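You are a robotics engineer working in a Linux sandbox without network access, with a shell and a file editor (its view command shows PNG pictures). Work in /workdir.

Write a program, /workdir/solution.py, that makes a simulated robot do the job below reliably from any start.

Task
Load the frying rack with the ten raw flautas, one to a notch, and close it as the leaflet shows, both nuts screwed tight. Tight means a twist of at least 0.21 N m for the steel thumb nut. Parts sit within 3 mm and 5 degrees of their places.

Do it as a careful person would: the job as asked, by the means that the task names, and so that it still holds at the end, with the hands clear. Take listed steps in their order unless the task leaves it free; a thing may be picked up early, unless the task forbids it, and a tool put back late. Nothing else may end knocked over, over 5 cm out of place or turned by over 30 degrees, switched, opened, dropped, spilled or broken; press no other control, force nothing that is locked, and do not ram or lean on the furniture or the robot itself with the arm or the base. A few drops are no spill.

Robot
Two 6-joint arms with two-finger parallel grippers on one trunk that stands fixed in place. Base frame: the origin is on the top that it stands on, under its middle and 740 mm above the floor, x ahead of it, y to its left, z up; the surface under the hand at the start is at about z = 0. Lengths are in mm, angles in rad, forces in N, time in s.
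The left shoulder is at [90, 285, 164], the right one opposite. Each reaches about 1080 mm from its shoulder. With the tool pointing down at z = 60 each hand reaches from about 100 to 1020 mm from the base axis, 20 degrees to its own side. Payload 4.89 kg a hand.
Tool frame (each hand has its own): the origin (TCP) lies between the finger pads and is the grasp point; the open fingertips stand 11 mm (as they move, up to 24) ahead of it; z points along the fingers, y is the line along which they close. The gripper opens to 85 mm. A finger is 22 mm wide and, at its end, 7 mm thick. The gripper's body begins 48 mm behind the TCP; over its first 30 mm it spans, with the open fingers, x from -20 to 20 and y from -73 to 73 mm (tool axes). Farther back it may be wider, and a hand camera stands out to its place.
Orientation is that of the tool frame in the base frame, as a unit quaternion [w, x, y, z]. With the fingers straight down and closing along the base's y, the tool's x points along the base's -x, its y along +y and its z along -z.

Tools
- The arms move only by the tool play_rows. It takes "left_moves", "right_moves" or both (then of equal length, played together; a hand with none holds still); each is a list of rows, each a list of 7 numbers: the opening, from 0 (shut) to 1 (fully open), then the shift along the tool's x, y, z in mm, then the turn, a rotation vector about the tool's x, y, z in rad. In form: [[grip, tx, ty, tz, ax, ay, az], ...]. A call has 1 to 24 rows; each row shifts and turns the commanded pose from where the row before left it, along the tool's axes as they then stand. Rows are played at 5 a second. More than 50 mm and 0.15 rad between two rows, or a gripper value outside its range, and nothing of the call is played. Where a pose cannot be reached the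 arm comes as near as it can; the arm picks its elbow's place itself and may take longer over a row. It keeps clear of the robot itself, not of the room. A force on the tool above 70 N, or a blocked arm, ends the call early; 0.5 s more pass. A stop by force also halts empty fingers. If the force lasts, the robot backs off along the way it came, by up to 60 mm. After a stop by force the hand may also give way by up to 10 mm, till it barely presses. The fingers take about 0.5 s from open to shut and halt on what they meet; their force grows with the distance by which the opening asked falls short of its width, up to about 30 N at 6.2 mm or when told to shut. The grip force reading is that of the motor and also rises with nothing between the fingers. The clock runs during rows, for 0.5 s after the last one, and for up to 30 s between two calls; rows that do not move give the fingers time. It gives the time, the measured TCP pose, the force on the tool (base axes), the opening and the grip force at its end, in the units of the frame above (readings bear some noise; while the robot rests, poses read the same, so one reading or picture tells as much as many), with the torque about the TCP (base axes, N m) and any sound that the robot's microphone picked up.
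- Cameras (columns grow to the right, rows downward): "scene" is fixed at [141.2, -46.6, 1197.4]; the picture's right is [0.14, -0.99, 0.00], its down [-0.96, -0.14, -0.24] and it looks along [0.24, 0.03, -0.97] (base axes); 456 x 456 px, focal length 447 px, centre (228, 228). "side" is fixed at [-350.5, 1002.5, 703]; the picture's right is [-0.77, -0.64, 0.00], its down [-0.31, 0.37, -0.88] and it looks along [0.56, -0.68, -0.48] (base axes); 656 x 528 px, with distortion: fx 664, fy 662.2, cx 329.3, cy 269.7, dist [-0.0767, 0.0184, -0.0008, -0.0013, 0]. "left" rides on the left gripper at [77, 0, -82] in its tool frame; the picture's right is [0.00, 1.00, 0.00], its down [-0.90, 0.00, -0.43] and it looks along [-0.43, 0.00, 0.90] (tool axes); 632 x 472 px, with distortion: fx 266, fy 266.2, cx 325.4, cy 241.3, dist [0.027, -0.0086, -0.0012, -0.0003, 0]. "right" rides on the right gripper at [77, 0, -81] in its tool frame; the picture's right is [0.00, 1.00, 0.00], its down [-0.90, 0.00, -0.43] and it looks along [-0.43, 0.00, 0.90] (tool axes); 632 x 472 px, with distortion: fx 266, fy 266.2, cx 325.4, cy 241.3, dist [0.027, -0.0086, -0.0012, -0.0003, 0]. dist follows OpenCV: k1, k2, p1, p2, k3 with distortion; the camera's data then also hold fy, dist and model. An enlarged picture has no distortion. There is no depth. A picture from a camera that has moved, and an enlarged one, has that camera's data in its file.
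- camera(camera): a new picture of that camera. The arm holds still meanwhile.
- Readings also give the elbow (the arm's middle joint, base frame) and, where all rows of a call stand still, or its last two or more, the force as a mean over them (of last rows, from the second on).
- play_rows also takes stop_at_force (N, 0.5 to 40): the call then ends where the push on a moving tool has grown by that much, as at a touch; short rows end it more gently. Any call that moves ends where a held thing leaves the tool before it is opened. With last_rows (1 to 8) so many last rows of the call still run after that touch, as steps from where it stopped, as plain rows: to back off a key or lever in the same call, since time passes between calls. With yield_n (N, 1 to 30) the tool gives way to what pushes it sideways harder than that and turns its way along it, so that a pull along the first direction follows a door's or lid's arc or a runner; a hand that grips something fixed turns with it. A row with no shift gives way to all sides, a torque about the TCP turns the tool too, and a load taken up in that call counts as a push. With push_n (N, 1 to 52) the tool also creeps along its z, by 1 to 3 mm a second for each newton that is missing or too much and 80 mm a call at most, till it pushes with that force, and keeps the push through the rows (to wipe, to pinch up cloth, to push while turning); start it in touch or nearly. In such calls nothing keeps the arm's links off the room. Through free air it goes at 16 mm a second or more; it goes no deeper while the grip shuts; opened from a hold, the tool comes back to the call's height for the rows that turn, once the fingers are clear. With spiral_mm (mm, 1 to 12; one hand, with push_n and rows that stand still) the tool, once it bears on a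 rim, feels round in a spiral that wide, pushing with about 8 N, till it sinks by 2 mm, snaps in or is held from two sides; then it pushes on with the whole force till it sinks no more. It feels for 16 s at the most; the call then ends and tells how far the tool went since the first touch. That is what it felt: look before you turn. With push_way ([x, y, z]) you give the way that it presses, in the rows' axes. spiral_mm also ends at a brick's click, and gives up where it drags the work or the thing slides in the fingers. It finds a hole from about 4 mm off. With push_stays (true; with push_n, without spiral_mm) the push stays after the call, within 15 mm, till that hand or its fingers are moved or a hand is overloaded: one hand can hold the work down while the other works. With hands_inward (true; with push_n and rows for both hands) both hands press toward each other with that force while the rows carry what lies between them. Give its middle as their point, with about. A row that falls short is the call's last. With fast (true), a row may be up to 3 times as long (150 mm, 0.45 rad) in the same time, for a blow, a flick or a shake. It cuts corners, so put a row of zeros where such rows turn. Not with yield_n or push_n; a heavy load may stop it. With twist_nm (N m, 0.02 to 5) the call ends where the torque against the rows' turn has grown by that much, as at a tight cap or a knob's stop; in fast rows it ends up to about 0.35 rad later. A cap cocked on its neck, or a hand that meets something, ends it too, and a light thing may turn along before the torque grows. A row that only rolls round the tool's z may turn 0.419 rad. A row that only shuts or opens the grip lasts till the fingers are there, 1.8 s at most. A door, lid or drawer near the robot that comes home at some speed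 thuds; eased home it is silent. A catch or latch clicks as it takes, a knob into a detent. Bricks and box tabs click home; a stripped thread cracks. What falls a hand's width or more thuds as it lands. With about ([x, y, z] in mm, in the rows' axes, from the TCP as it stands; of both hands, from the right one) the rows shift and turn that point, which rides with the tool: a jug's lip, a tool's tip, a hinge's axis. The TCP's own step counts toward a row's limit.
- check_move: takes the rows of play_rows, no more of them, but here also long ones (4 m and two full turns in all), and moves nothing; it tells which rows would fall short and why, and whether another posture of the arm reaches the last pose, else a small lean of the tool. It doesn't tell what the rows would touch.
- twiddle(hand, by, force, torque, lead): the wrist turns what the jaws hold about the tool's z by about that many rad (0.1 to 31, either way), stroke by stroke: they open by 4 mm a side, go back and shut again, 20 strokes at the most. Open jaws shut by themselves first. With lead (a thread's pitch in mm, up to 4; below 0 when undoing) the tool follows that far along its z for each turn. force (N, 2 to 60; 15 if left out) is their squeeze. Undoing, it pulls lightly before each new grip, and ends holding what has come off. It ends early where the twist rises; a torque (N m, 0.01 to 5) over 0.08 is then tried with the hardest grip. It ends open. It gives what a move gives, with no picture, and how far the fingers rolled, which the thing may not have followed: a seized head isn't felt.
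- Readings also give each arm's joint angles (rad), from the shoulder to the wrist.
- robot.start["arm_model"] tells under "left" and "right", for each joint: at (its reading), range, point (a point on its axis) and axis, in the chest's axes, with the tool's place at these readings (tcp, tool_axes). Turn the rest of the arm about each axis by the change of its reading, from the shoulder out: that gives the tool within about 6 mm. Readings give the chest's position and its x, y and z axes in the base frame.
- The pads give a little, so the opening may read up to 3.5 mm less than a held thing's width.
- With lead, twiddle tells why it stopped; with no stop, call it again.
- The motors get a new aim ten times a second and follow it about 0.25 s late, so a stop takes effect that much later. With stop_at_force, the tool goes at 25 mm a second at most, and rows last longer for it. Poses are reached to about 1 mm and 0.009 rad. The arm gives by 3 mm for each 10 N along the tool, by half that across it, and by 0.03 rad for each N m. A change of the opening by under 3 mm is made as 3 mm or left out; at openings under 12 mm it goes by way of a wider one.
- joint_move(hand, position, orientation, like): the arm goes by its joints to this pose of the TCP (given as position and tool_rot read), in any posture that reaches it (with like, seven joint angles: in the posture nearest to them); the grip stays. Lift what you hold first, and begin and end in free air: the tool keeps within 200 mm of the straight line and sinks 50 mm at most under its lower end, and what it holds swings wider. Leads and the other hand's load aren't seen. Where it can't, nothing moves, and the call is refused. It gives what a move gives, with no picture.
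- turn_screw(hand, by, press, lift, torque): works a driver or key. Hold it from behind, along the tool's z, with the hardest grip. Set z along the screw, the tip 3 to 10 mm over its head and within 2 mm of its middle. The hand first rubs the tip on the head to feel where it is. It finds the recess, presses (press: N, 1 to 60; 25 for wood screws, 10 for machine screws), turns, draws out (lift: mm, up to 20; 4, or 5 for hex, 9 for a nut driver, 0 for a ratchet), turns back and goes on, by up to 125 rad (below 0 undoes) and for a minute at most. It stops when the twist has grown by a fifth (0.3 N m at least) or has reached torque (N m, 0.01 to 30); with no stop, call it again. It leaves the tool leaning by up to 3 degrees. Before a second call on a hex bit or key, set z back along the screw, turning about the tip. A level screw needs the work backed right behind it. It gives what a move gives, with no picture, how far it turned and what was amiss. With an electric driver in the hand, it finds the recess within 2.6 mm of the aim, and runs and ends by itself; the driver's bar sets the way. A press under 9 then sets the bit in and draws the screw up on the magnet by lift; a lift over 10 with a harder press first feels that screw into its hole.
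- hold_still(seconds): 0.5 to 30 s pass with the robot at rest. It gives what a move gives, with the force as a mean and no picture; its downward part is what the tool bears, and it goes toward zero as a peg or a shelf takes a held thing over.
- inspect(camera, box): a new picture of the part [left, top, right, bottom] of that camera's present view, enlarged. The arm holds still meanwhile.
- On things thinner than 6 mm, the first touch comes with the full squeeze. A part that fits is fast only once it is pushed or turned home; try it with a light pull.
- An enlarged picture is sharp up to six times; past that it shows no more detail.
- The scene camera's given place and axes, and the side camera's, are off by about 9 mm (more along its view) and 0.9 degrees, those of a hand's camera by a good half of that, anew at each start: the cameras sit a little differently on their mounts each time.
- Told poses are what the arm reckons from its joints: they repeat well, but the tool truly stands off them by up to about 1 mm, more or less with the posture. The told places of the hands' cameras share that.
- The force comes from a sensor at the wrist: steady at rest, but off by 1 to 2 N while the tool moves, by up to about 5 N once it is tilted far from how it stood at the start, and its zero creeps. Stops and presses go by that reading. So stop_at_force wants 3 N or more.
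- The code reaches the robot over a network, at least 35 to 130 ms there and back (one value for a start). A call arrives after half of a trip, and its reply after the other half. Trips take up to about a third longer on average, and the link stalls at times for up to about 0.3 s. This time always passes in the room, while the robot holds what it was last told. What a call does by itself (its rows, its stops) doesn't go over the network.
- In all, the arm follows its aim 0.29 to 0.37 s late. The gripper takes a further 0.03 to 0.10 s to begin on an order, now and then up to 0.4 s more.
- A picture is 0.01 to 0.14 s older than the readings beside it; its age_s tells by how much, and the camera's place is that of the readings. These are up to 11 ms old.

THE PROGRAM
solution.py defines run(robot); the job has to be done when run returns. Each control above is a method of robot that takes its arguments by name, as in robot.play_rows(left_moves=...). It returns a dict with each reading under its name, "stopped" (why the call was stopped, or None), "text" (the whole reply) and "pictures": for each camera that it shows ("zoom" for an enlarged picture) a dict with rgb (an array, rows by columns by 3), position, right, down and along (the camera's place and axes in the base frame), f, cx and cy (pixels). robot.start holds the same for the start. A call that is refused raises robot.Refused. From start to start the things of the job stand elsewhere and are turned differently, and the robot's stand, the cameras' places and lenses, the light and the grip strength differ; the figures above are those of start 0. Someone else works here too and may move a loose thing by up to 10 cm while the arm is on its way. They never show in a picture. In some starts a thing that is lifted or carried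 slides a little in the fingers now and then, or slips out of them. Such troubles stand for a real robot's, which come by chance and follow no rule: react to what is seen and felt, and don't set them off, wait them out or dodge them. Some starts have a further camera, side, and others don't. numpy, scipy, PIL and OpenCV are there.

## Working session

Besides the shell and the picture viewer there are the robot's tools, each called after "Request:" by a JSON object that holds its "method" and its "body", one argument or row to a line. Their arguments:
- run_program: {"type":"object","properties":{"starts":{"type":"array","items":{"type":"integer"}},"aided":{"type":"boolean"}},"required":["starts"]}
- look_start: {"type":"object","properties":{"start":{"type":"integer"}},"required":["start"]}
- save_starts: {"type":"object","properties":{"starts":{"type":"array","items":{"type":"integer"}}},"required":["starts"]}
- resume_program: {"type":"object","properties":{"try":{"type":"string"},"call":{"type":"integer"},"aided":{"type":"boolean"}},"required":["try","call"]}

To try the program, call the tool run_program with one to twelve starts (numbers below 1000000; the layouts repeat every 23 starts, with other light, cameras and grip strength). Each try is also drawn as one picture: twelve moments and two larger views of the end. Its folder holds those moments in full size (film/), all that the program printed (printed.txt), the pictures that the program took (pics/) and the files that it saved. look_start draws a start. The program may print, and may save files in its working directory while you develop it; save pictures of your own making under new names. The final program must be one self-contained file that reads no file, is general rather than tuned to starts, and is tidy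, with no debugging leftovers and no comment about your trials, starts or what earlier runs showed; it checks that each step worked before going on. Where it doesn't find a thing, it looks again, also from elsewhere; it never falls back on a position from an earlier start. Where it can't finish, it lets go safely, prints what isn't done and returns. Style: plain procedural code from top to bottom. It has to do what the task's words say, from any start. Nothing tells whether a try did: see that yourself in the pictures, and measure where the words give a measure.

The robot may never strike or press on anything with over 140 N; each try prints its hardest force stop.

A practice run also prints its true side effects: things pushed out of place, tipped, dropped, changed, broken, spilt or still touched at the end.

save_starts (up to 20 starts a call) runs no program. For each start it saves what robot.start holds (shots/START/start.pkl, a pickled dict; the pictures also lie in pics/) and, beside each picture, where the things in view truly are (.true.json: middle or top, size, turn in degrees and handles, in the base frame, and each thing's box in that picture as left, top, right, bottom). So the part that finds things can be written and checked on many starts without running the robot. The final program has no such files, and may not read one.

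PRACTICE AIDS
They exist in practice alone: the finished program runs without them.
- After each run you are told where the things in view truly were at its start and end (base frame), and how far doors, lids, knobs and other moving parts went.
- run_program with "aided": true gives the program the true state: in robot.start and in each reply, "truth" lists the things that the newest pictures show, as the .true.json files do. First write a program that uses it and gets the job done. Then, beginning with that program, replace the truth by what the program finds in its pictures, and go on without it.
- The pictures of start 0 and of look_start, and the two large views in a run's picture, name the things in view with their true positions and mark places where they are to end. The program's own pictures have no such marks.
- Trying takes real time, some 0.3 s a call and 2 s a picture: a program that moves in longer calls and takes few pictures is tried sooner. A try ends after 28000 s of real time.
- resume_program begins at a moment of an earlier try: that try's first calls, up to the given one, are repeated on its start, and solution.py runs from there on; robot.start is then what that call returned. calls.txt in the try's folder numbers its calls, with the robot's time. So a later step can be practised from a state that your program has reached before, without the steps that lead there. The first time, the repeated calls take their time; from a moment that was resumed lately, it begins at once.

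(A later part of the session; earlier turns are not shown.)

View /workdir/v/s1.png

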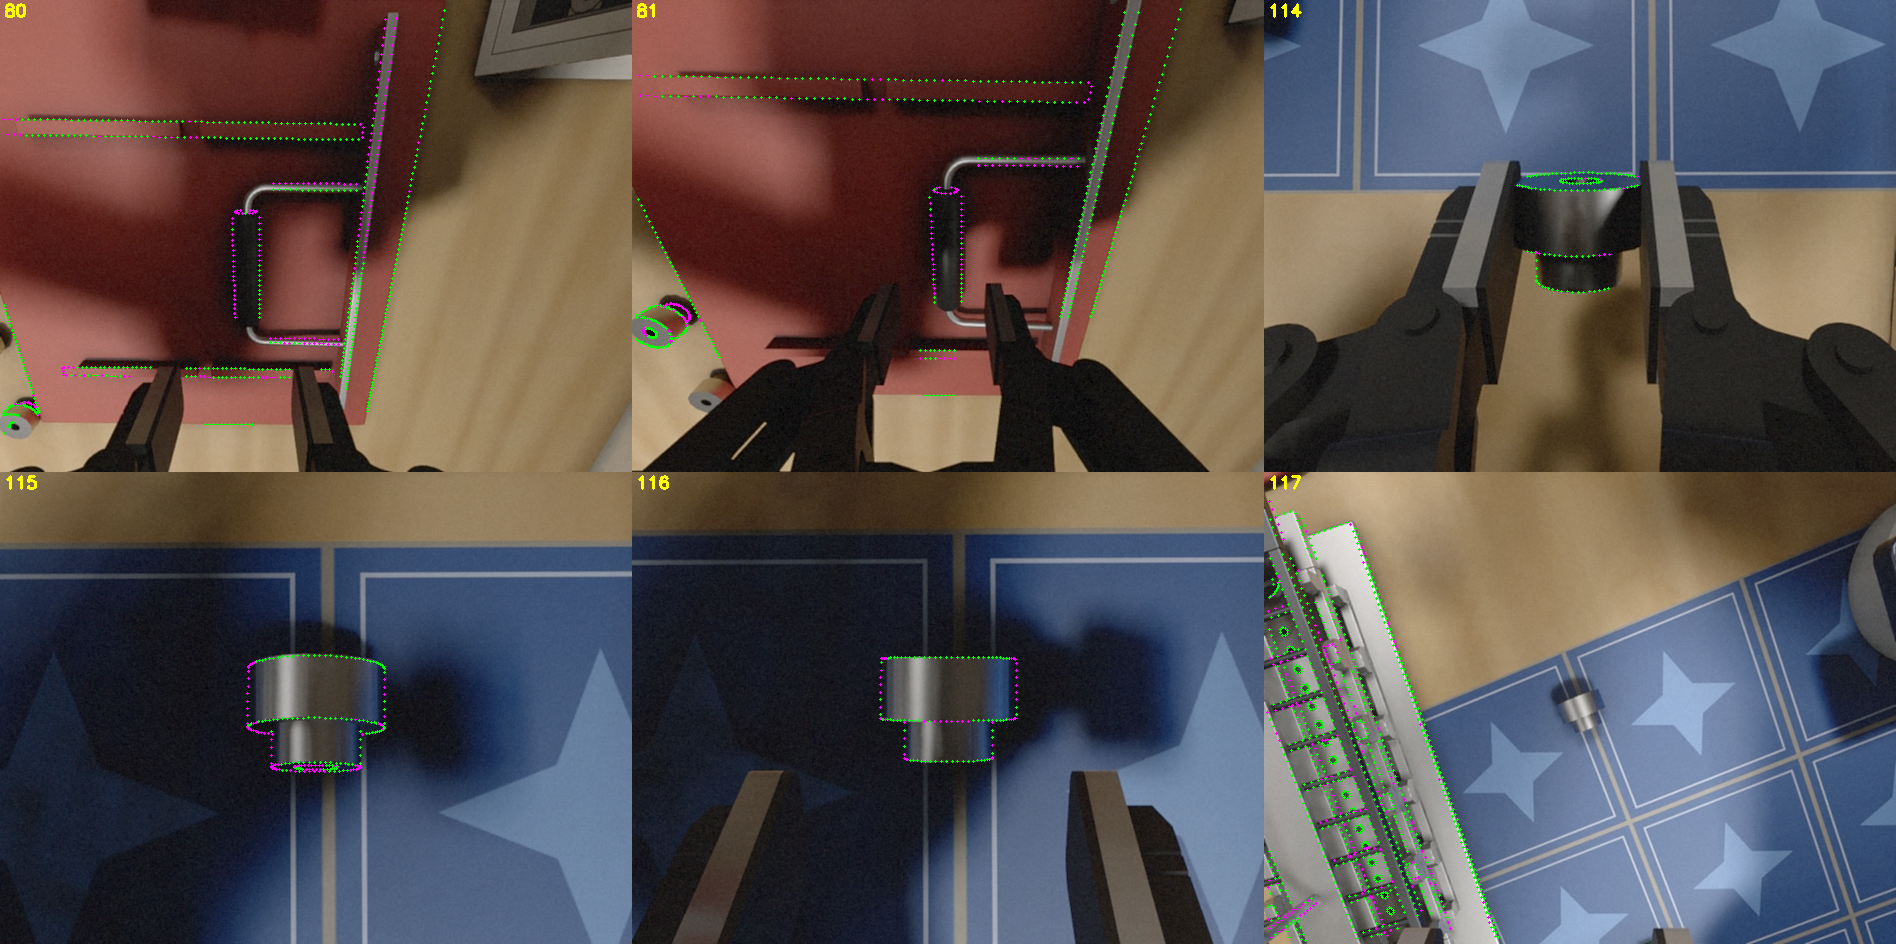

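View /workdir/v/s.png

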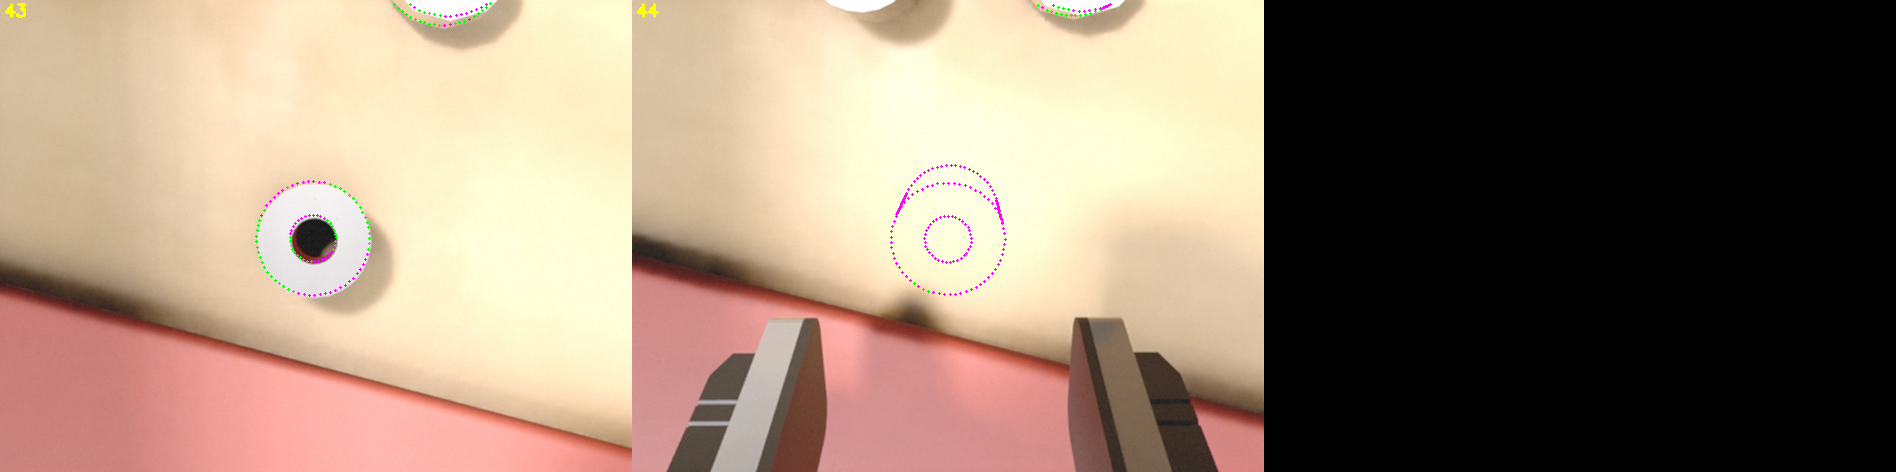

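```bash
cd /workdir; ls; wc -l src/*.py; cat src/a_geo.py src/b_shapes.py
```

```text
bird.py
br.sh
build.py
cal1.py
dev.py
ed.py
hooks.py
lg.sh
meas.py
mont.py
ortho.py
pics
res.py
resm.py
runs
shots
show.py
solution.py
src
src_old1
src_old2
src_old3
src_old4
src_old5
start0
stress.py
surv.py
truth.py
v
xlib.py
   95 src/a_geo.py
  153 src/b_shapes.py
  258 src/c_arms.py
  270 src/d_vision.py
  348 src/e_find.py
  613 src/f_job.py
 1737 total
"""Loads the frying rack with ten flautas and closes it in the leaflet's order.

Lengths are in mm and angles in rad. A frame is a 4 x 4 matrix, in the base frame unless its name says otherwise.
"""
import functools
import itertools

import cv2
import numpy as np
from scipy import ndimage
from scipy.optimize import least_squares
from scipy.spatial import cKDTree
from scipy.spatial.transform import Rotation

S = {}  # all that is known about the robot and the things on the table


class GiveUp(Exception):
    """The job can't go on; the message tells why."""


class Setback(Exception):
    """A step went wrong in a way that a new attempt may mend."""


# ---------------------------------------------------------------- frames

def shift(x=0.0, y=0.0, z=0.0):
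    T = np.eye(4)
    T[:3, 3] = x, y, z
    return T


def turn(x=0.0, y=0.0, z=0.0):
    T = np.eye(4)
    T[:3, :3] = Rotation.from_rotvec([x, y, z]).as_matrix()
    return T


def inverse(T):
    return np.linalg.inv(T)


def apply(T, points):
    return np.asarray(points, float) @ T[:3, :3].T + T[:3, 3]


def rotvec(T):
    return Rotation.from_matrix(T[:3, :3]).as_rotvec()


def heading(T):
    return np.arctan2(T[1, 0], T[0, 0])


def roll_of(T):
    """How far a frame is turned about its x, from having its z up."""
    return np.arctan2(T[2, 1], T[2, 2])


def wrap(angle, period=2 * np.pi):
    return (angle + period / 2) % period - period / 2


def norm(v):
    return np.linalg.norm(v, axis=-1)


def unit(v):
    return v / np.maximum(norm(v), 1e-9)[..., None]


def place_of(part):
    return part["frame"][:3, 3]


def flat(x, y, z, yaw=0.0):
    return shift(x, y, z) @ turn(z=yaw)


DOWN = turn(y=np.pi)


def pointing(position, yaw, pitch=0.0):
    """A tool frame with the fingers down. At yaw 0 the camera is on the robot's side; pitch raises the camera."""
    return flat(*position, yaw) @ DOWN @ turn(y=pitch)


def lean_and_yaw(T):
    """Splits a tool's orientation into a yaw and the lean (a rotation vector) that follows it."""
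    axis = np.cross([0, 0, -1.0], T[:3, 2])
    lean = unit(axis) * np.arctan2(norm(axis), -T[2, 2])
    return lean, heading(turn(*-lean) @ T @ DOWN)


# ---------------------------------------------------------------- shapes
# A shape is a list of solids. A part is a dict with its kind (the name of its shape) and its frame.

def box(x0, x1, y0, y1, z0, z1, seen=True):
    """A block; seen tells whether its edges are looked for in pictures."""
    low, high = np.array([x0, y0, z0], float), np.array([x1, y1, z1], float)
    return dict(frame=shift(*(low + high) / 2), half=abs(high - low) / 2, round=False, seen=seen, holes=[])


def rod(frame, radius, z0, z1, bore=0.0, seen=True):
    """A round bar along the z of a frame, with the radius of its bore."""
    return dict(frame=frame @ shift(z=(z0 + z1) / 2), half=np.array([radius, radius, abs(z1 - z0) / 2]),
                round=True, seen=seen, holes=[(0, 0, bore)] if bore else [])


def drilled(solid, holes):
    x0, y0 = solid["frame"][:2, 3]
    return dict(solid, holes=[(x - x0, y - y0, radius) for x, y, radius in holes])


def teeth(z0, z1, seen):
    """The teeth between the notches: blocks with narrower tops, of which only the upper faces are looked for."""
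    spans = [(x - 7.5, x + 7.5, 3) for x in (-60.75, -20.25, 20.25, 60.75)] + [(-106, -93.75, 2), (93.75, 106, 2)]
    blocks = [box(x0, x1, y - 3, y + 3, z0, z1 - 4.5, seen=False) for x0, x1, _ in spans for y in (-RAIL, RAIL)]
    return blocks + [dict(box(x0 + cut, x1 - cut, y - 3, y + 3, z1 - 4.5, z1, seen and cut == 3), sides=False)
                     for x0, x1, cut in spans for y in (-RAIL, RAIL)]


def plate_frame():
    ends = [drilled(box(s * 108, s * 136, -45, 45, 0, 8), [(s * POST, 0, 5)]) for s in (-1, 1)]
    return ends + [box(-110, 110, y - w, y + w, 0, 8) for y, w in ((-RAIL, 3), (0, 7), (RAIL, 3))]


POST, POST_TOP, RAIL, ROD_PITCH, BAR = 122.0, 117.0, 42.0, 20.7, 75.7
NOTCHES = (-81.0, -40.5, 0.0, 40.5, 81.0)
DOTS = np.array([(11.5 * i, 14.0 * j, 8.0) for i in range(-8, 9) for j in range(-2, 3)])
ALONG_X, ALONG_Y = turn(y=np.pi / 2), turn(x=np.pi / 2)
SHAPES = {
    "base": [drilled(box(-138, 138, -60, 60, 0, 8), [(x, y, 2.25) for x, y, _ in DOTS])]
    + [box(-101, 101, y - 3, y + 3, 8, 13, seen=False) for y in (-RAIL, RAIL)] + teeth(13, 27, False)
    + [rod(shift(x), 11, 8, 13.5) for x in (-POST, POST)]
    + [dict(rod(shift(x), 3.9, 13.5, POST_TOP - 2), ends=False) for x in (-POST, POST)]
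    + [dict(rod(shift(x), 3.05, POST_TOP - 0.5, POST_TOP), sides=False) for x in (-POST, POST)],
    "tier": plate_frame() + teeth(8, 21, True),
    "grid": plate_frame() + [rod(shift(ROD_PITCH * i, 0, 4) @ ALONG_Y, 1.5, -40, 40) for i in range(-4, 5)],
    "handle": [dict(drilled(box(-136, 136, -12.8, 12.8, 0, 5), [(-POST, 0, 5), (POST, 0, 5)]), polished=True),
               dict(rod(shift(z=BAR) @ ALONG_X, 8.9, -38, 38), ends=False),
               dict(rod(shift(z=BAR) @ ALONG_X, 6.7, -40, 40), sides=False),
               rod(shift(z=BAR) @ ALONG_X, 3, -55, 55, seen=False)]
    + [dict(rod(shift(x), 1.8, 5, 60), ends=False) for x in (-55.3, 55.3)]
    + [rod(shift(x), 3, 60, BAR, seen=False) for x in (-55.3, 55.3)],
    "tray": [box(-143.5, 143.5, -148.5, 148.5, 0, 8)]
    + [dict(box(-105, 105, y - 4, y + 4, 8, 20), sides=False) for y in (-84.5, 84.5)],
    "board": [box(-143.5, 143.5, -124, 124, 0, 8)],
    "spacer": [rod(np.eye(4), 11, -15, 15, bore=4.5)],
    "nut": [rod(np.eye(4), 13.75, -6, 6, bore=4.3), rod(np.eye(4), 9, -14, -6, bore=4.3)],
    "flauta": [rod(ALONG_X, 12, -66, 66)],
}


def solids_of(parts):
    return [dict(solid, frame=part["frame"] @ solid["frame"])
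            for part in parts for solid in part.get("shape", SHAPES[part["kind"]])]


def solids_but(*left_out):
    return solids_of(part for part in S["parts"] if not any(part is other for other in left_out))


def within(solid, points):
    """Points in the solid's own frame."""
    return (points - solid["frame"][:3, 3]) @ solid["frame"][:3, :3]


def distance(solid, points):
    """How far the points lie outside a solid; below 0 inside it."""
    p = abs(within(solid, points))
    if solid["round"]:
        d = np.stack([np.hypot(p[..., 0], p[..., 1]), p[..., 2]], -1) - solid["half"][1:]
    else:
        d = p - solid["half"]
    return norm(np.maximum(d, 0)) + np.minimum(d.max(-1), 0)


def hidden(points, eye, solids, margin=-0.3):
    """Which points can't be seen from the eye; the solids count as grown by the margin."""
    out = np.zeros(len(points), bool)
    for solid in solids:
        start, half = within(solid, eye), solid["half"] + margin
        way = within(solid, points) - start + 1e-9
        a, b = (-half - start) / way, (half - start) / way
        enter, leave = np.minimum(a, b).max(1), np.maximum(a, b).min(1)
        if solid["round"]:
            square = (way[:, :2] ** 2).sum(1)
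            nearest = -way[:, :2] @ start[:2] / square
            depth = np.sqrt(np.maximum(nearest ** 2 + (half[0] ** 2 - start[:2] @ start[:2]) / square, 0))
            enter, leave = np.maximum(enter, nearest - depth), np.minimum(leave, nearest + depth)
        out |= (enter < leave) & (enter < 1) & (leave > 0)
    return out


def line(a, b, step):
    n = max(int(norm(b - a) / step), 3)
    return a + (np.arange(n)[:, None] + 0.5) / n * (b - a), np.tile(unit(b - a), (n, 1))


def circle(centre, radius, step):
    n = max(int(2 * np.pi * radius / step), 6)
    angle = np.arange(n) * 2 * np.pi / n
    cos, sin, zero = np.cos(angle), np.sin(angle), np.zeros(n)
    return centre + radius * np.stack([cos, sin, zero], 1), np.stack([-sin, cos, zero], 1)


def solid_edges(solid, eye, step):
    """The edges of one solid that face the eye, as pairs of points and their directions, in the solid's frame.
    A polished face that is seen at a glancing angle mirrors what it stands on, and doesn't show."""
    eye, half, edges = within(solid, eye), solid["half"], []
    before = half + 0.45 * norm(eye) * solid.get("polished", False)
    for side in (-1, 1):
        face_shows = side * eye[2] > before[2]
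        if face_shows:
            edges += [circle([x, y, side * half[2]], r, step / 2) for x, y, r in solid["holes"]]
        if solid["round"]:
            points, ways = circle([0, 0, side * half[2]], half[0], step * 0.7)
            shows = face_shows | (points[:, :2] @ eye[:2] > half[0] ** 2) & solid.get("sides", True)
            if solid.get("ends", True):
                edges.append((points[shows], ways[shows]))
            if solid.get("sides", True) and norm(eye[:2]) > half[0] + 0.12 * abs(eye[2]):
                angle = np.arctan2(eye[1], eye[0]) + side * np.arccos(half[0] / norm(eye[:2]))
                middle = half[0] * np.array([np.cos(angle), np.sin(angle), 0])
                edges.append(line(middle - [0, 0, half[2]], middle + [0, 0, half[2]], step))
    if not solid["round"]:
        for axis, signs in itertools.product(range(3), itertools.product((-1, 1), repeat=2)):
            corner = np.insert(signs, axis, 0)
            if (corner * eye > before).any() and half[axis] > 5 if solid.get("sides", True) else corner[2] > 0:
                reach = np.eye(3)[axis] * half
                edges.append(line(corner * half - reach, corner * half + reach, step))
    return edges


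def outline(part, eye, step, others=()):
    """Points on the edges of a part that show from the eye, and the edges' directions there."""
    solids, points, ways = solids_of([part]), [], []
    for solid in solids:
        if solid["seen"]:
            p, w = map(np.concatenate, zip(*solid_edges(solid, eye, step), np.zeros((2, 0, 3))))
            p = apply(solid["frame"], p)
            free = np.all([distance(other, p) > 0.3 for other in solids if other is not solid] + [p[:, 2] > -99], 0)
            points.append(p[free])
            ways.append(w[free] @ solid["frame"][:3, :3].T)
    points, ways = np.concatenate(points), np.concatenate(ways)
    shows = ~hidden(points, eye, solids + list(others))
    return points[shows], ways[shows]
```

```bash
cd /workdir; cat src/c_arms.py src/d_vision.py
```

```text
# ---------------------------------------------------------------- the arms
SIDE = {"right": 1.0, "left": -1.0}
FULL_OPENING = 85.0
WRIST_TO_TCP, WRIST_OUT, WRIST_SIDE = 242.0, 100.0, 133.5
CAMERA = shift(77, 0, -82) @ turn(y=-0.444) @ turn(z=np.pi / 2)  # as told, in the tool's frame
TABLE = box(-500, 1500, -1500, 1500, -100, 0)
BACK_WALL = dict(box(0, 400, -1500, 1500, -300, 900), frame=shift(515) @ turn(y=0.47) @ shift(200, 0, 300))
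CAMERA_POLE = box(-200, 55, -110, 110, 0, 1200)
RACK_ROOM = box(60, 600, -350, 400, 0, POST_TOP)


def call(name, **arguments):
    try:
        reply = getattr(S["robot"], name)(**arguments)
    except S["robot"].Refused as refusal:
        raise Setback("%s was refused: %s" % (name, refusal))
    if "left_position" in reply:
        S["reading"] = reply
    if S["held"]:
        S["held"]["frame"] = tool() @ S["held"]["in hand"]
    return reply


def reading(name):
    """A reading of the hand that is at work."""
    return np.array(S["reading"][S["hand"] + "_" + name], float)


def tool():
    return shift(*reading("position")) @ turn(*Rotation.from_quat(np.roll(reading("tool_rot"), -1)).as_rotvec())


def shoulder():
    return S["shoulders"][S["hand"]]


def posture(T):
    """The arm's swing and the wrist's roll at a tool frame, and the wrist's joints; None where it can't get there."""
    mirror = np.array([1, SIDE[S["hand"]], 1])
    along, across = T[:3, 2] * mirror, T[:3, 1] * mirror * mirror[1]
    wrist = (T[:3, 3] - shoulder()) * mirror - WRIST_TO_TCP * along
    if norm(wrist[:2]) < WRIST_SIDE + 25:
        return None
    swing = np.arctan2(wrist[1], wrist[0]) - np.arcsin(WRIST_SIDE / norm(wrist[:2]))
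    side = np.array([-np.sin(swing), np.cos(swing), 0])
    axis = unit(np.cross(along, side))
    zero = unit(side - along * (side @ along))
    roll = np.arctan2(np.cross(zero, across) @ along, zero @ across)
    joints = np.array([wrist, wrist - WRIST_OUT * axis, wrist - WRIST_OUT * axis - WRIST_SIDE * side])
    if abs(roll) > 2.95 or not 145 < norm(joints[2]) < 800:
        return None
    return swing, roll, shoulder() + joints * mirror


def fingertip(width):
    return np.interp(width, [20, 26, 38, 60, 85], [24, 23.4, 22, 18.5, 11])


def fingers(width):
    """The gripper as far as its camera sees it, in the tool's frame."""
    tip, y = fingertip(width), width / 2
    steps = [(11, y, y + 7, tip - 7, tip), (11, y, y + 13.5, tip - 28, tip - 7), (11, y, y + 19, tip - 37, tip - 28),
             (20, 7, y + 30, tip - 48, tip - 37), (20, 7, y / 2 + 46, -40, tip - 48), (20, 7, y / 4 + 62, -75, -40)]
    return [box(-x, x, s * y0, s * y1, z0, z1) for x, y0, y1, z0, z1 in steps for s in (-1, 1)]


def skin(solids, step):
    """Points all over the surface of solids."""
    points = []
    for solid in solids:
        half = solid["half"]
        p = np.stack(np.meshgrid(*[np.linspace(-h, h, int(2 * h / step) + 2) for h in half]), -1).reshape(-1, 3)
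        p = p[(abs(p) > half - 0.01).any(1)]
        if solid["round"]:
            p[:, :2] = unit(p[:, :2]) * abs(p[:, :2]).max(1)[:, None]
        points.append(apply(solid["frame"], p))
    return np.concatenate(points)


@functools.lru_cache(None)
def hand_skin(width):
    palm = [box(-30, 30, -40, 40, -95, -48)]
    body = [rod(np.eye(4), 42, -200, -95), box(62, 102, -22, 22, -112, -77), box(30, 80, -16, 16, -126, -100)]
    return np.concatenate([skin(fingers(width)[:6], 4), skin(fingers(width)[6:] + palm, 6), skin(body, 11)])


@functools.lru_cache(None)
def kind_skin(kind):
    return skin(SHAPES[kind], 5 if kind in ("spacer", "nut", "flauta") else 9)


def part_skin(part):
    return apply(part["frame"], kind_skin(part["kind"]))


def gap(points, solids, most=30.0):
    """The least distance between points and solids, up to most."""
    tree = cKDTree(points) if len(solids) > 12 else None
    for solid in solids:
        near = points
        if tree and norm(solid["half"]) < 200:
            near = points[tree.query_ball_point(solid["frame"][:3, 3], max(norm(solid["half"]) + most, 0))]
        if len(near):
            most = min(most, distance(solid, near).min())
    return most


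def obstacles(*left_out):
    """The solids of all that the hand may hit, the table first."""
    feet = [dict(rod(shift(x, y), 68, 0, 230), own=True) for x, y, _ in S["shoulders"].values()]
    return [TABLE, BACK_WALL, CAMERA_POLE] + feet + solids_but(S["held"], *left_out)


def clearance(T, width, solids, loaded=False):
    """How far the hand, its wrist and maybe its load keep from solids at a tool frame; below 0 if they hit or the
    arm can't get there."""
    arm, points = posture(T), hand_skin(round(width))
    if arm is None:
        return -99.0
    if loaded and S["held"]:
        points = np.concatenate([points, apply(S["held"]["in hand"], kind_skin(S["held"]["kind"]))])
    return min(gap(apply(T, points), solids), gap(arm[2], [s for s in solids if "own" not in s], 92.0) - 62)


def path(start, end, step):
    """Tool frames along a straight way that bends round the arm's own foot and keeps the wrist from winding up."""
    def frame(share):
        p = a + share * (b - a)
        p[:2] *= max(1.0, min(norm(a[:2]), norm(b[:2])) / norm(p[:2]))
        return shift(*shoulder() + p) @ turn(*lean0 + share * (lean1 - lean0)) @ turn(z=yaw0 + share * swing) @ DOWN

    (lean0, yaw0), (lean1, yaw1) = lean_and_yaw(start), lean_and_yaw(end)
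    arms = posture(start), posture(end)
    about = SIDE[S["hand"]] * (arms[1][0] - arms[0][0] - arms[1][1] + arms[0][1]) if all(arms) else 0.0
    swing = about + wrap(yaw1 - yaw0 - about)
    a, b = start[:3, 3] - shoulder(), end[:3, 3] - shoulder()
    frames = [frame(share) for share in np.linspace(0, 1, 25)]
    steps = [inverse(T) @ after for T, after in zip(frames, frames[1:])]
    n = int(np.ceil(len(steps) * max(max(norm(T[:3, 3]), 320 * norm(rotvec(T))) for T in steps) / step - 0.01))
    return [frame(i / n) for i in range(1, n + 1)]


def route(stations, step):
    stations = [aim()] + list(stations)
    return [frame for a, b in zip(stations, stations[1:]) for frame in path(a, b, step)]


def aim():
    """The tool frame that the arm was last told to take; the one that it reads strays a little from it."""
    return S["aim"].setdefault(S["hand"], tool())


def reckon(share):
    """Brings the aim nearer to the reading by a share, or onto it where the two can't belong together."""
    error = inverse(aim()) @ tool()
    if norm(error[:3, 3]) > 2.2 or norm(rotvec(error)) > 0.02:
        share = 1.0
    S["aim"][S["hand"]] = aim() @ shift(*share * error[:3, 3]) @ turn(*share * rotvec(error))


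def rows_for(frames):
    steps = [inverse(a) @ b for a, b in zip([aim()] + frames, frames)]
    grip = S["opening"][S["hand"]] / FULL_OPENING
    return [[grip, *map(float, step[:3, 3]), *map(float, rotvec(step))] for step in steps]


def play(frames, **options):
    """Moves the hand through frames, one to a row. Gives whether a force stopped it."""
    frames, stopped = frames + (frames[-1:] or [aim()]), False
    while frames and not stopped:
        batch, frames = frames[:24], frames[24:]
        way = unit(batch[-1][:3, 3] - aim()[:3, 3])
        reply = call("play_rows", **{S["hand"] + "_moves": rows_for(batch)}, **options)
        stopped, short = bool(reply["stopped"]), tool()[:3, 3] - batch[-1][:3, 3]
        S["aim"][S["hand"]] = shift(*way * (way @ short)) @ batch[-1] if stopped else batch[-1]
        if stopped:
            reckon(0.0)
        elif norm(short) > 7 or any("out of reach" in key for key in reply):
            reckon(1.0)
            raise Setback("the arm can't get where it was sent")
    if S["held"] and not holds(S["held"]):
        raise Setback("the %s left the fingers" % S["held"]["kind"])
    return stopped


def move(*stations):
    """Moves the hand through free air, straight from station to station."""
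    for _ in range(2):
        if play(route(stations, 30.0 if S["held"] else 44.0)):
            raise Setback("the hand was stopped on its way")
        reckon(0.4)
        if norm(tool()[:3, 3] - stations[-1][:3, 3]) < 3:
            return
        stations = stations[-1:]
    raise Setback("the hand didn't get where it was sent")


def raised(T, z):
    return shift(z=max(z - T[2, 3], 0)) @ T


def passes(*stations):
    """Whether the arm, with the fingers as they now stand, gets through these tool frames clear of the robot itself."""
    frames = route(stations, 100.0)
    frames = frames[::-(len(frames) // 25 + 1)][::-1]
    return not frames or not any(
        "fall short" in key for key in call("check_move", **{S["hand"] + "_moves": rows_for(frames)}))


def reachable(*stations):
    """Whether the hand gets to these tool frames by a high way."""
    return passes(raised(aim(), 230), raised(stations[0], 230), *stations)


def travel(goal):
    """Moves the hand to a tool frame by the lowest way that is clear, wherever the rack may have got to."""
    start, solids, tight = aim(), obstacles() + [RACK_ROOM], []
    open_air = pointing([400, -300 * SIDE[S["hand"]], 330], 0)
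    heights = [z for z in range(70, 440, 20) if z > min(start[2, 3], goal[2, 3], 420) - 20]
    for z, via in [(z, []) for z in heights] + [(230, [open_air])]:
        way, least = [raised(start, z), *via, raised(goal, z)], 30.0
        for T in way[:1] + [T for a, b in zip(way, way[1:]) for T in path(a, b, 35.0)]:
            least = min(least, clearance(T, S["opening"][S["hand"]], solids, loaded=True))
            if least < 0:
                break
        if least <= 15:
            tight.append((least + z / 1000, way))
        elif passes(*way, goal):
            return move(*way, goal)
    for _, way in sorted(tight, key=lambda entry: -entry[0]):
        if way[0][2, 3] > 200 and passes(*way, goal):
            return move(*way, goal)
    raise Setback("the hand has no clear way")


def feel(goal, force, step=5.0):
    """Moves the hand to a tool frame close by, in short steps. Gives whether it met something with that force."""
    return play(route([goal], step), stop_at_force=force)


def set_opening(width):
    S["opening"][S["hand"]] = float(width)
    call("play_rows", **{S["hand"] + "_moves": [[width / FULL_OPENING, 0, 0, 0, 0, 0, 0]] * 2})


def park(wide=False):
    """Takes the hand aside; wide swings the whole arm out of the other one's way."""
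    side = SIDE[S["hand"]]
    goal = pointing([190, -820 * side, 350], -1.3 * side) if wide else pointing([430, -480 * side, 330], 0)
    if norm(tool()[:3, 3] - goal[:3, 3]) > 10:
        travel(goal)


def use(hand, wide=False):
    """Puts a hand to work, with the other one out of its way."""
    S["hand"] = "left" if hand == "right" else "right"
    park(wide)
    S["hand"] = hand
# ---------------------------------------------------------------- pictures
# A picture is a dict with rgb, the camera's frame, f, its centre, and the edges found in it.
BINS = 12


def camera_frame(T):
    return T @ CAMERA @ S["mount"][S["hand"]]


def shoot(points, margin):
    """An enlarged picture from the hand's camera that shows these points with a margin round them."""
    points = apply(inverse(camera_frame(tool())), np.reshape(points, (-1, 3)))
    lens, depth = S["lens"][S["hand"]], np.maximum(points[:, 2:], 40.0)
    low = ((points[:, :2] - margin) * lens["f"] / depth).min(0)
    high = ((points[:, :2] + margin) * lens["f"] / depth).max(0)
    size = np.array(lens["rgb"].shape[1::-1])
    half = size * np.clip(max((high - low) / size), 1 / 6, 1) / 2
    middle = np.clip((low + high) / 2 + [lens["cx"], lens["cy"]], half, size - half)
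    corners = [int(round(v)) for v in (*middle - half, *middle + half)]
    zoom = call("inspect", camera=S["hand"], box=corners)["pictures"]["zoom"]
    axes = Rotation.from_matrix(np.column_stack([zoom["right"], zoom["down"], zoom["along"]]))
    T = shift(*reading("position")) @ turn(*axes.as_rotvec()) @ turn(*-rotvec(CAMERA))
    hands = [dict(solid, frame=T @ solid["frame"], half=solid["half"] + 1) for solid in fingers(reading("width"))]
    return dict(rgb=zoom["rgb"], tool=T, frame=camera_frame(T), f=zoom["f"], hands=hands,
                centre=np.array([zoom["cx"], zoom["cy"]]) - 0.5)


def project(picture, points):
    p = apply(inverse(picture["frame"]), points)
    return picture["centre"] + picture["f"] * p[..., :2] / np.maximum(p[..., 2:], 1.0)


def on_level(picture, pixels, z):
    """Where the rays through pixels meet the level z."""
    eye = picture["frame"][:3, 3]
    rays = np.insert((pixels - picture["centre"]) / picture["f"], 2, 1.0, axis=-1) @ picture["frame"][:3, :3].T
    return eye + rays * (z - eye[2]) / np.minimum(rays[..., 2:], -1e-3)


def in_view(picture, pixels, border=3):
    return ((pixels > border) & (pixels < np.array(picture["rgb"].shape[1::-1]) - 1 - border)).all(-1)


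def sample(image, pixels):
    pixels = np.float32(pixels).reshape(1, -1, 2)
    rows = [cv2.remap(image, pixels[:, i:i + 30000], None, cv2.INTER_LINEAR, borderMode=cv2.BORDER_REPLICATE)[0]
            for i in range(0, pixels.shape[1], 30000)]
    return np.concatenate(rows)


def yellowness(rgb):
    return np.minimum(rgb[..., 0], rgb[..., 1]) - rgb[..., 2]


def find_edges(image, light, blur, contrast):
    """Points on the edges in an image, finer than a pixel, and the directions in which the edges run."""
    image, light = cv2.GaussianBlur(image, (0, 0), blur), cv2.GaussianBlur(light, (0, 0), 1.2 + blur)
    gx, gy = cv2.Sobel(image, -1, 1, 0) / 8, cv2.Sobel(image, -1, 0, 1) / 8
    xx, yy, xy = (gx * gx).mean(2), (gy * gy).mean(2), (gx * gy).mean(2)
    strength = np.sqrt((xx + yy + np.hypot(xx - yy, 2 * xy)) / 2)
    noise = np.percentile(strength[(light > 5) & (light < 245)], 35)
    v, u = np.nonzero(strength > np.maximum(2.3 * noise, contrast * light / 2.5 / np.hypot(blur, 1)))
    angle = np.arctan2(2 * xy[v, u], (xx - yy)[v, u]) / 2
    pixels, across = np.stack([u, v], 1), np.stack([np.cos(angle), np.sin(angle)], 1)
    before, here, after = sample(strength, pixels - across), strength[v, u], sample(strength, pixels + across)
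    beside = np.minimum(*(sample(strength, pixels + side * 3.5 * blur * across) for side in (-1, 1)))
    peak = (here > before) & (here >= after) & (here - beside > 1.6 * noise) & (here > 1.6 * beside)
    offset = (after - before)[peak] / (4 * here - 2 * before - 2 * after)[peak]
    return pixels[peak] + offset[:, None] * across[peak], across[peak] @ [[0, 1], [-1, 0]]


def bin_of(ways):
    return np.int32(np.round(np.arctan2(ways[..., 1], ways[..., 0]) / np.pi * BINS)) % BINS


def edge_gaps(pixels, ways, size):
    """For each direction an image of how far the nearest edge that runs that way is."""
    pixels = np.int32(np.round(pixels))
    inside = ((pixels >= 0) & (pixels < size)).all(1)
    (u, v), angle = pixels[inside].T, np.arctan2(ways[inside, 1], ways[inside, 0]) / np.pi * BINS
    blank = np.ones((BINS, size[1], size[0]), np.uint8)
    for near in (-0.6, 0, 0.6):
        blank[np.int32(np.round(angle + near)) % BINS, v, u] = 0
    return np.stack([np.minimum(cv2.distanceTransform(b, cv2.DIST_L2, 3), 999) for b in blank])


def keyed(pixels, ways):
    """Edge points with their directions as further coordinates, so that nearness takes both."""
    return np.column_stack([pixels, 3 * (ways[:, 0] ** 2 - ways[:, 1] ** 2), 6 * ways[:, 0] * ways[:, 1]])


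def edges(picture, part):
    """The edges of a picture that suit a part; they are worked out once. Where the picture names known things, their
    edges are left out."""
    name = "dough edges" if part["kind"] == "flauta" else "edges"
    if name not in picture:
        rgb, size = np.float32(picture["rgb"]), pixel_size(picture, place_of(part))
        light = rgb.mean(2)
        if name == "edges":
            pixels, ways = find_edges(rgb, light, 0.8, 0.04)
        else:
            pixels, ways = find_edges(np.dstack([yellowness(rgb), 0.35 * light]), light + 40, np.clip(1.1 / size, 1, 4), 0.07)
        for thing in picture.get("known", ()):
            known, runs = trace(picture, *outline(thing, picture["frame"][:3, 3], 1.5, solids_but(thing)))
            strange = cKDTree(keyed(size * known, runs)).query(keyed(size * pixels, ways))[0] > 1.8
            pixels, ways = pixels[strange], ways[strange]
        picture[name] = dict(pixels=pixels, ways=ways, tree=cKDTree(keyed(pixels, ways)),
                             gaps=edge_gaps(pixels, ways, picture["rgb"].shape[1::-1]))
    return picture[name]


def pixel_size(picture, point):
    return max(apply(inverse(picture["frame"]), point)[2], 40.0) / picture["f"]


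def seen_outline(picture, part, others):
    """The part's outline, as far as it should show in a picture."""
    step = STEP.get(part["kind"], 3.5)
    points, ways = outline(part, picture["frame"][:3, 3], step, list(others) + picture["hands"])
    shows = in_view(picture, project(picture, points))
    return points[shows], ways[shows]


def trace(picture, points, ways):
    pixels = project(picture, points)
    return pixels, unit(project(picture, points + 0.1 * ways) - pixels)


def match(picture, part, points, ways):
    """For points of an outline: the way across it in the picture, and how many pixels that way the nearest edge lies."""
    pixels, runs = trace(picture, points, ways)
    found, across = edges(picture, part), runs @ [[0, -1], [1, 0]]
    nearest = found["tree"].query(keyed(pixels, runs))[1]
    step = found["pixels"][nearest] - pixels
    miss = (step * across).sum(1)
    alike = abs((found["ways"][nearest] * runs).sum(1)) > 0.9
    return across, np.where(alike & (abs((step * runs).sum(1)) < 1.5 + abs(miss) / 2), miss, 999.0)


def leeway(picture, part):
    """How many pixels an edge may lie off the part's outline."""
    return max(0.8, part.get("play", ROUGHNESS.get(part["kind"], 0.25)) / pixel_size(picture, place_of(part)))


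def likeness(picture, part, others=()):
    """The share of the part's outline that a picture shows; edges of all directions have to show."""
    points, ways = seen_outline(picture, part, others)
    if len(points) < 12:
        return 0.0
    across, miss = match(picture, part, points, ways)
    shown = np.exp(-(miss / leeway(picture, part) / 1.7) ** 2)
    length = norm(project(picture, points + ways) - project(picture, points))
    angles = np.arange(8) * np.pi / 8
    weights = length * (np.stack([np.cos(angles), np.sin(angles)], 1) @ across.T) ** 6
    worst = min((weights @ shown + 0.5 * length.mean()) / (weights.sum(1) + length.mean()))
    score = np.sqrt(worst * (length @ shown) / length.sum())
    return float(score * coloured(picture, part, others) if part["kind"] in ("flauta", "tray", "board") else score)


def coloured(picture, part, others):
    """The share of a part's top that has its colour in a picture: the dough's, the tray's red, the board's green or
    the grey of metal."""
    kind, eye = part["kind"], picture["frame"][:3, 3]
    if kind == "flauta":
        points = apply(part["frame"], [[x, 0, 0] for x in range(-60, 61, 4)])
        points = points + 12 * unit(eye - points)
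    elif kind in ("tray", "board"):
        points = apply(part["frame"], [[x, y, 8] for x in range(-135, 136, 15) for y in range(-120, 121, 20)])
    else:
        points = apply(part["frame"], 0.8 * kind_skin(kind))
        points = points[points[:, 2] > points[:, 2].max() - 4]
    points = points[~hidden(points, eye, list(others) + picture["hands"], 0.5)]
    pixels = project(picture, points)[in_view(picture, project(picture, points))]
    if not len(pixels):
        return 0.0
    colours = sample(picture["rgb"], pixels).astype(float)
    red, green, _ = colours.T
    tests = {"flauta": (yellowness(colours) > 0.1 * red) & (red > 0.97 * green), "tray": red > 1.45 * green,
             "board": green > 1.12 * red}
    return np.mean(tests.get(kind, np.ptp(colours, axis=1) < 0.3 * (colours.max(1) + 15)))


def nudged(frame, about, change):
    """A frame shifted and turned by six numbers along and round the axes of another."""
    return about @ shift(*change[:3]) @ turn(*change[3:]) @ inverse(about) @ frame


def slopes(picture, points, about, slack):
    """How far the points move in the picture for each of the six nudges, by its slack."""
    pixels = project(picture, points)
    return np.stack([project(picture, apply(nudged(np.eye(4), about, 0.01 * change), points)) - pixels
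                     for change in np.diag(slack)], -1) * 100


def fit(part, pictures, slack, about=None, others=()):
    """Moves a part till its outline lies on the edges in the pictures. Slack is how far it may be off, along and
    round the axes of the frame about (the base's axes at the part if left out). Gives the part with its likeness."""
    about = shift(*part["frame"][:3, 3]) if about is None else about
    slack, change, random = np.array(slack, float), np.zeros(6), np.random.default_rng(0)
    views = [(p, *seen_outline(p, part, others)) for p in pictures]
    views = [view for view in views if len(view[1]) >= 12]
    if not views:
        return dict(part, likeness=0.0)
    linear = []
    for picture, points, ways in views:
        some = random.permutation(len(points))[:250]
        pixels, runs = trace(picture, points[some], ways[some])
        linear.append((picture, pixels, bin_of(runs), slopes(picture, points[some], about, slack)))
    guesses = np.zeros((1, 6))
    for spread in (1.0, 0.45, 0.2, 0.09):
        guesses = np.repeat(guesses, 600 // len(guesses), 0)
        guesses[1:] += random.normal(0, spread, (len(guesses) - 1, 6)) * (slack > 0)
        worth = -0.004 * (guesses ** 2).sum(1)
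        for picture, pixels, bins, slope in linear:
            gaps, size = edges(picture, part)["gaps"], np.array(picture["rgb"].shape[1::-1]) - 1
            u, v = np.int32(np.clip(pixels[:, :, None] + slope @ guesses.T + 0.5, 0, size[:, None])).transpose(1, 0, 2)
            width = max(leeway(picture, part), 0.25 * spread * np.sqrt((slope ** 2).sum((1, 2)).mean()))
            worth += (1 / (1 + (gaps[bins[:, None], v, u] / width) ** 2)).mean(0) / len(linear)
        guesses = guesses[np.argsort(-worth)[:12]]
    change = guesses[0]
    for width in (3.0, 2.0, 1.5, 1.0, 1.0, 1.0, 1.0):
        moved = dict(part, frame=nudged(part["frame"], about, change * slack))
        normal, pull = np.eye(6), -change
        for picture, _, _ in views:
            points, ways = seen_outline(picture, moved, others)
            if len(points):
                across, miss = match(picture, part, points, ways)
                rows = np.einsum("ij,ijk->ik", across, slopes(picture, points, about, slack))
                allowed = leeway(picture, part)
                weight = np.exp(-(miss / allowed / width / 1.7) ** 2) / allowed ** 2 / 4
                normal, pull = normal + (rows.T * weight) @ rows, pull + (rows.T * weight) @ miss
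        change = change + np.linalg.solve(normal, pull)
    part = dict(part, frame=nudged(part["frame"], about, change * slack))
    return dict(part, likeness=min(likeness(picture, part, others) for picture, _, _ in views))


def sweep(picture, guesses, reach, count):
    """Slides parts that all stand at one spot over the level, by up to reach. Gives the places that suit the picture
    best, as parts with a rough likeness."""
    kind, middle = guesses[0]["kind"], guesses[0]["frame"][:3, 3]
    size = max(norm(s["frame"][:3, 3]) + norm(s["half"]) for s in SHAPES[kind])
    cell = 2.0 if size > 100 else 1.0
    n, pad, level = int(reach / cell), int((size + 30) / cell), middle[2] + LEVEL.get(kind, 0)
    corner = middle[:2] - (n + pad) * cell

    def flattened(pixels, runs):
        spots = on_level(picture, pixels, level)[:, :2]
        return (spots - corner) / cell, unit(on_level(picture, pixels + runs, level)[:, :2] - spots)

    found = edges(picture, guesses[0])
    gaps = edge_gaps(*flattened(found["pixels"], found["ways"]), (2 * (n + pad) + 1,) * 2)
    nearness = np.uint16(40 * np.exp(-(gaps / 1.8) ** 2))
    best, which = np.zeros((2 * n + 1,) * 2), np.zeros((2 * n + 1,) * 2, int)
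    for k, guess in enumerate(guesses):
        cells, runs = flattened(*trace(picture, *outline(guess, picture["frame"][:3, 3], 2.5 * STEP.get(kind, 3.5))))
        total = np.zeros(best.shape, np.uint16)
        for (u, v), b in zip(np.clip(np.int32(np.round(cells)) - n, 0, 2 * pad), bin_of(runs)):
            total += nearness[b, v:v + 2 * n + 1, u:u + 2 * n + 1]
        share = total / (40 * len(cells))
        which[share > best] = k
        best = np.maximum(best, share)
    v, u = np.nonzero(best == ndimage.maximum_filter(best, int(11 / cell)))
    return [dict(guesses[which[v[i], u[i]]], likeness=best[v[i], u[i]],
                 frame=shift((u[i] - n) * cell, (v[i] - n) * cell) @ guesses[which[v[i], u[i]]]["frame"])
            for i in np.argsort(-best[v, u])[:count]]


STEP = {"spacer": 1.5, "nut": 1.5, "flauta": 2.5}  # between the points of an outline
ROUGHNESS = {"flauta": 1.7, "nut": 0.3}  # how far true edges stray from the shape
LEVEL = {"base": 8, "board": 8, "tier": 8, "grid": 8, "handle": 5}  # the height of most edges in the part's frame
```

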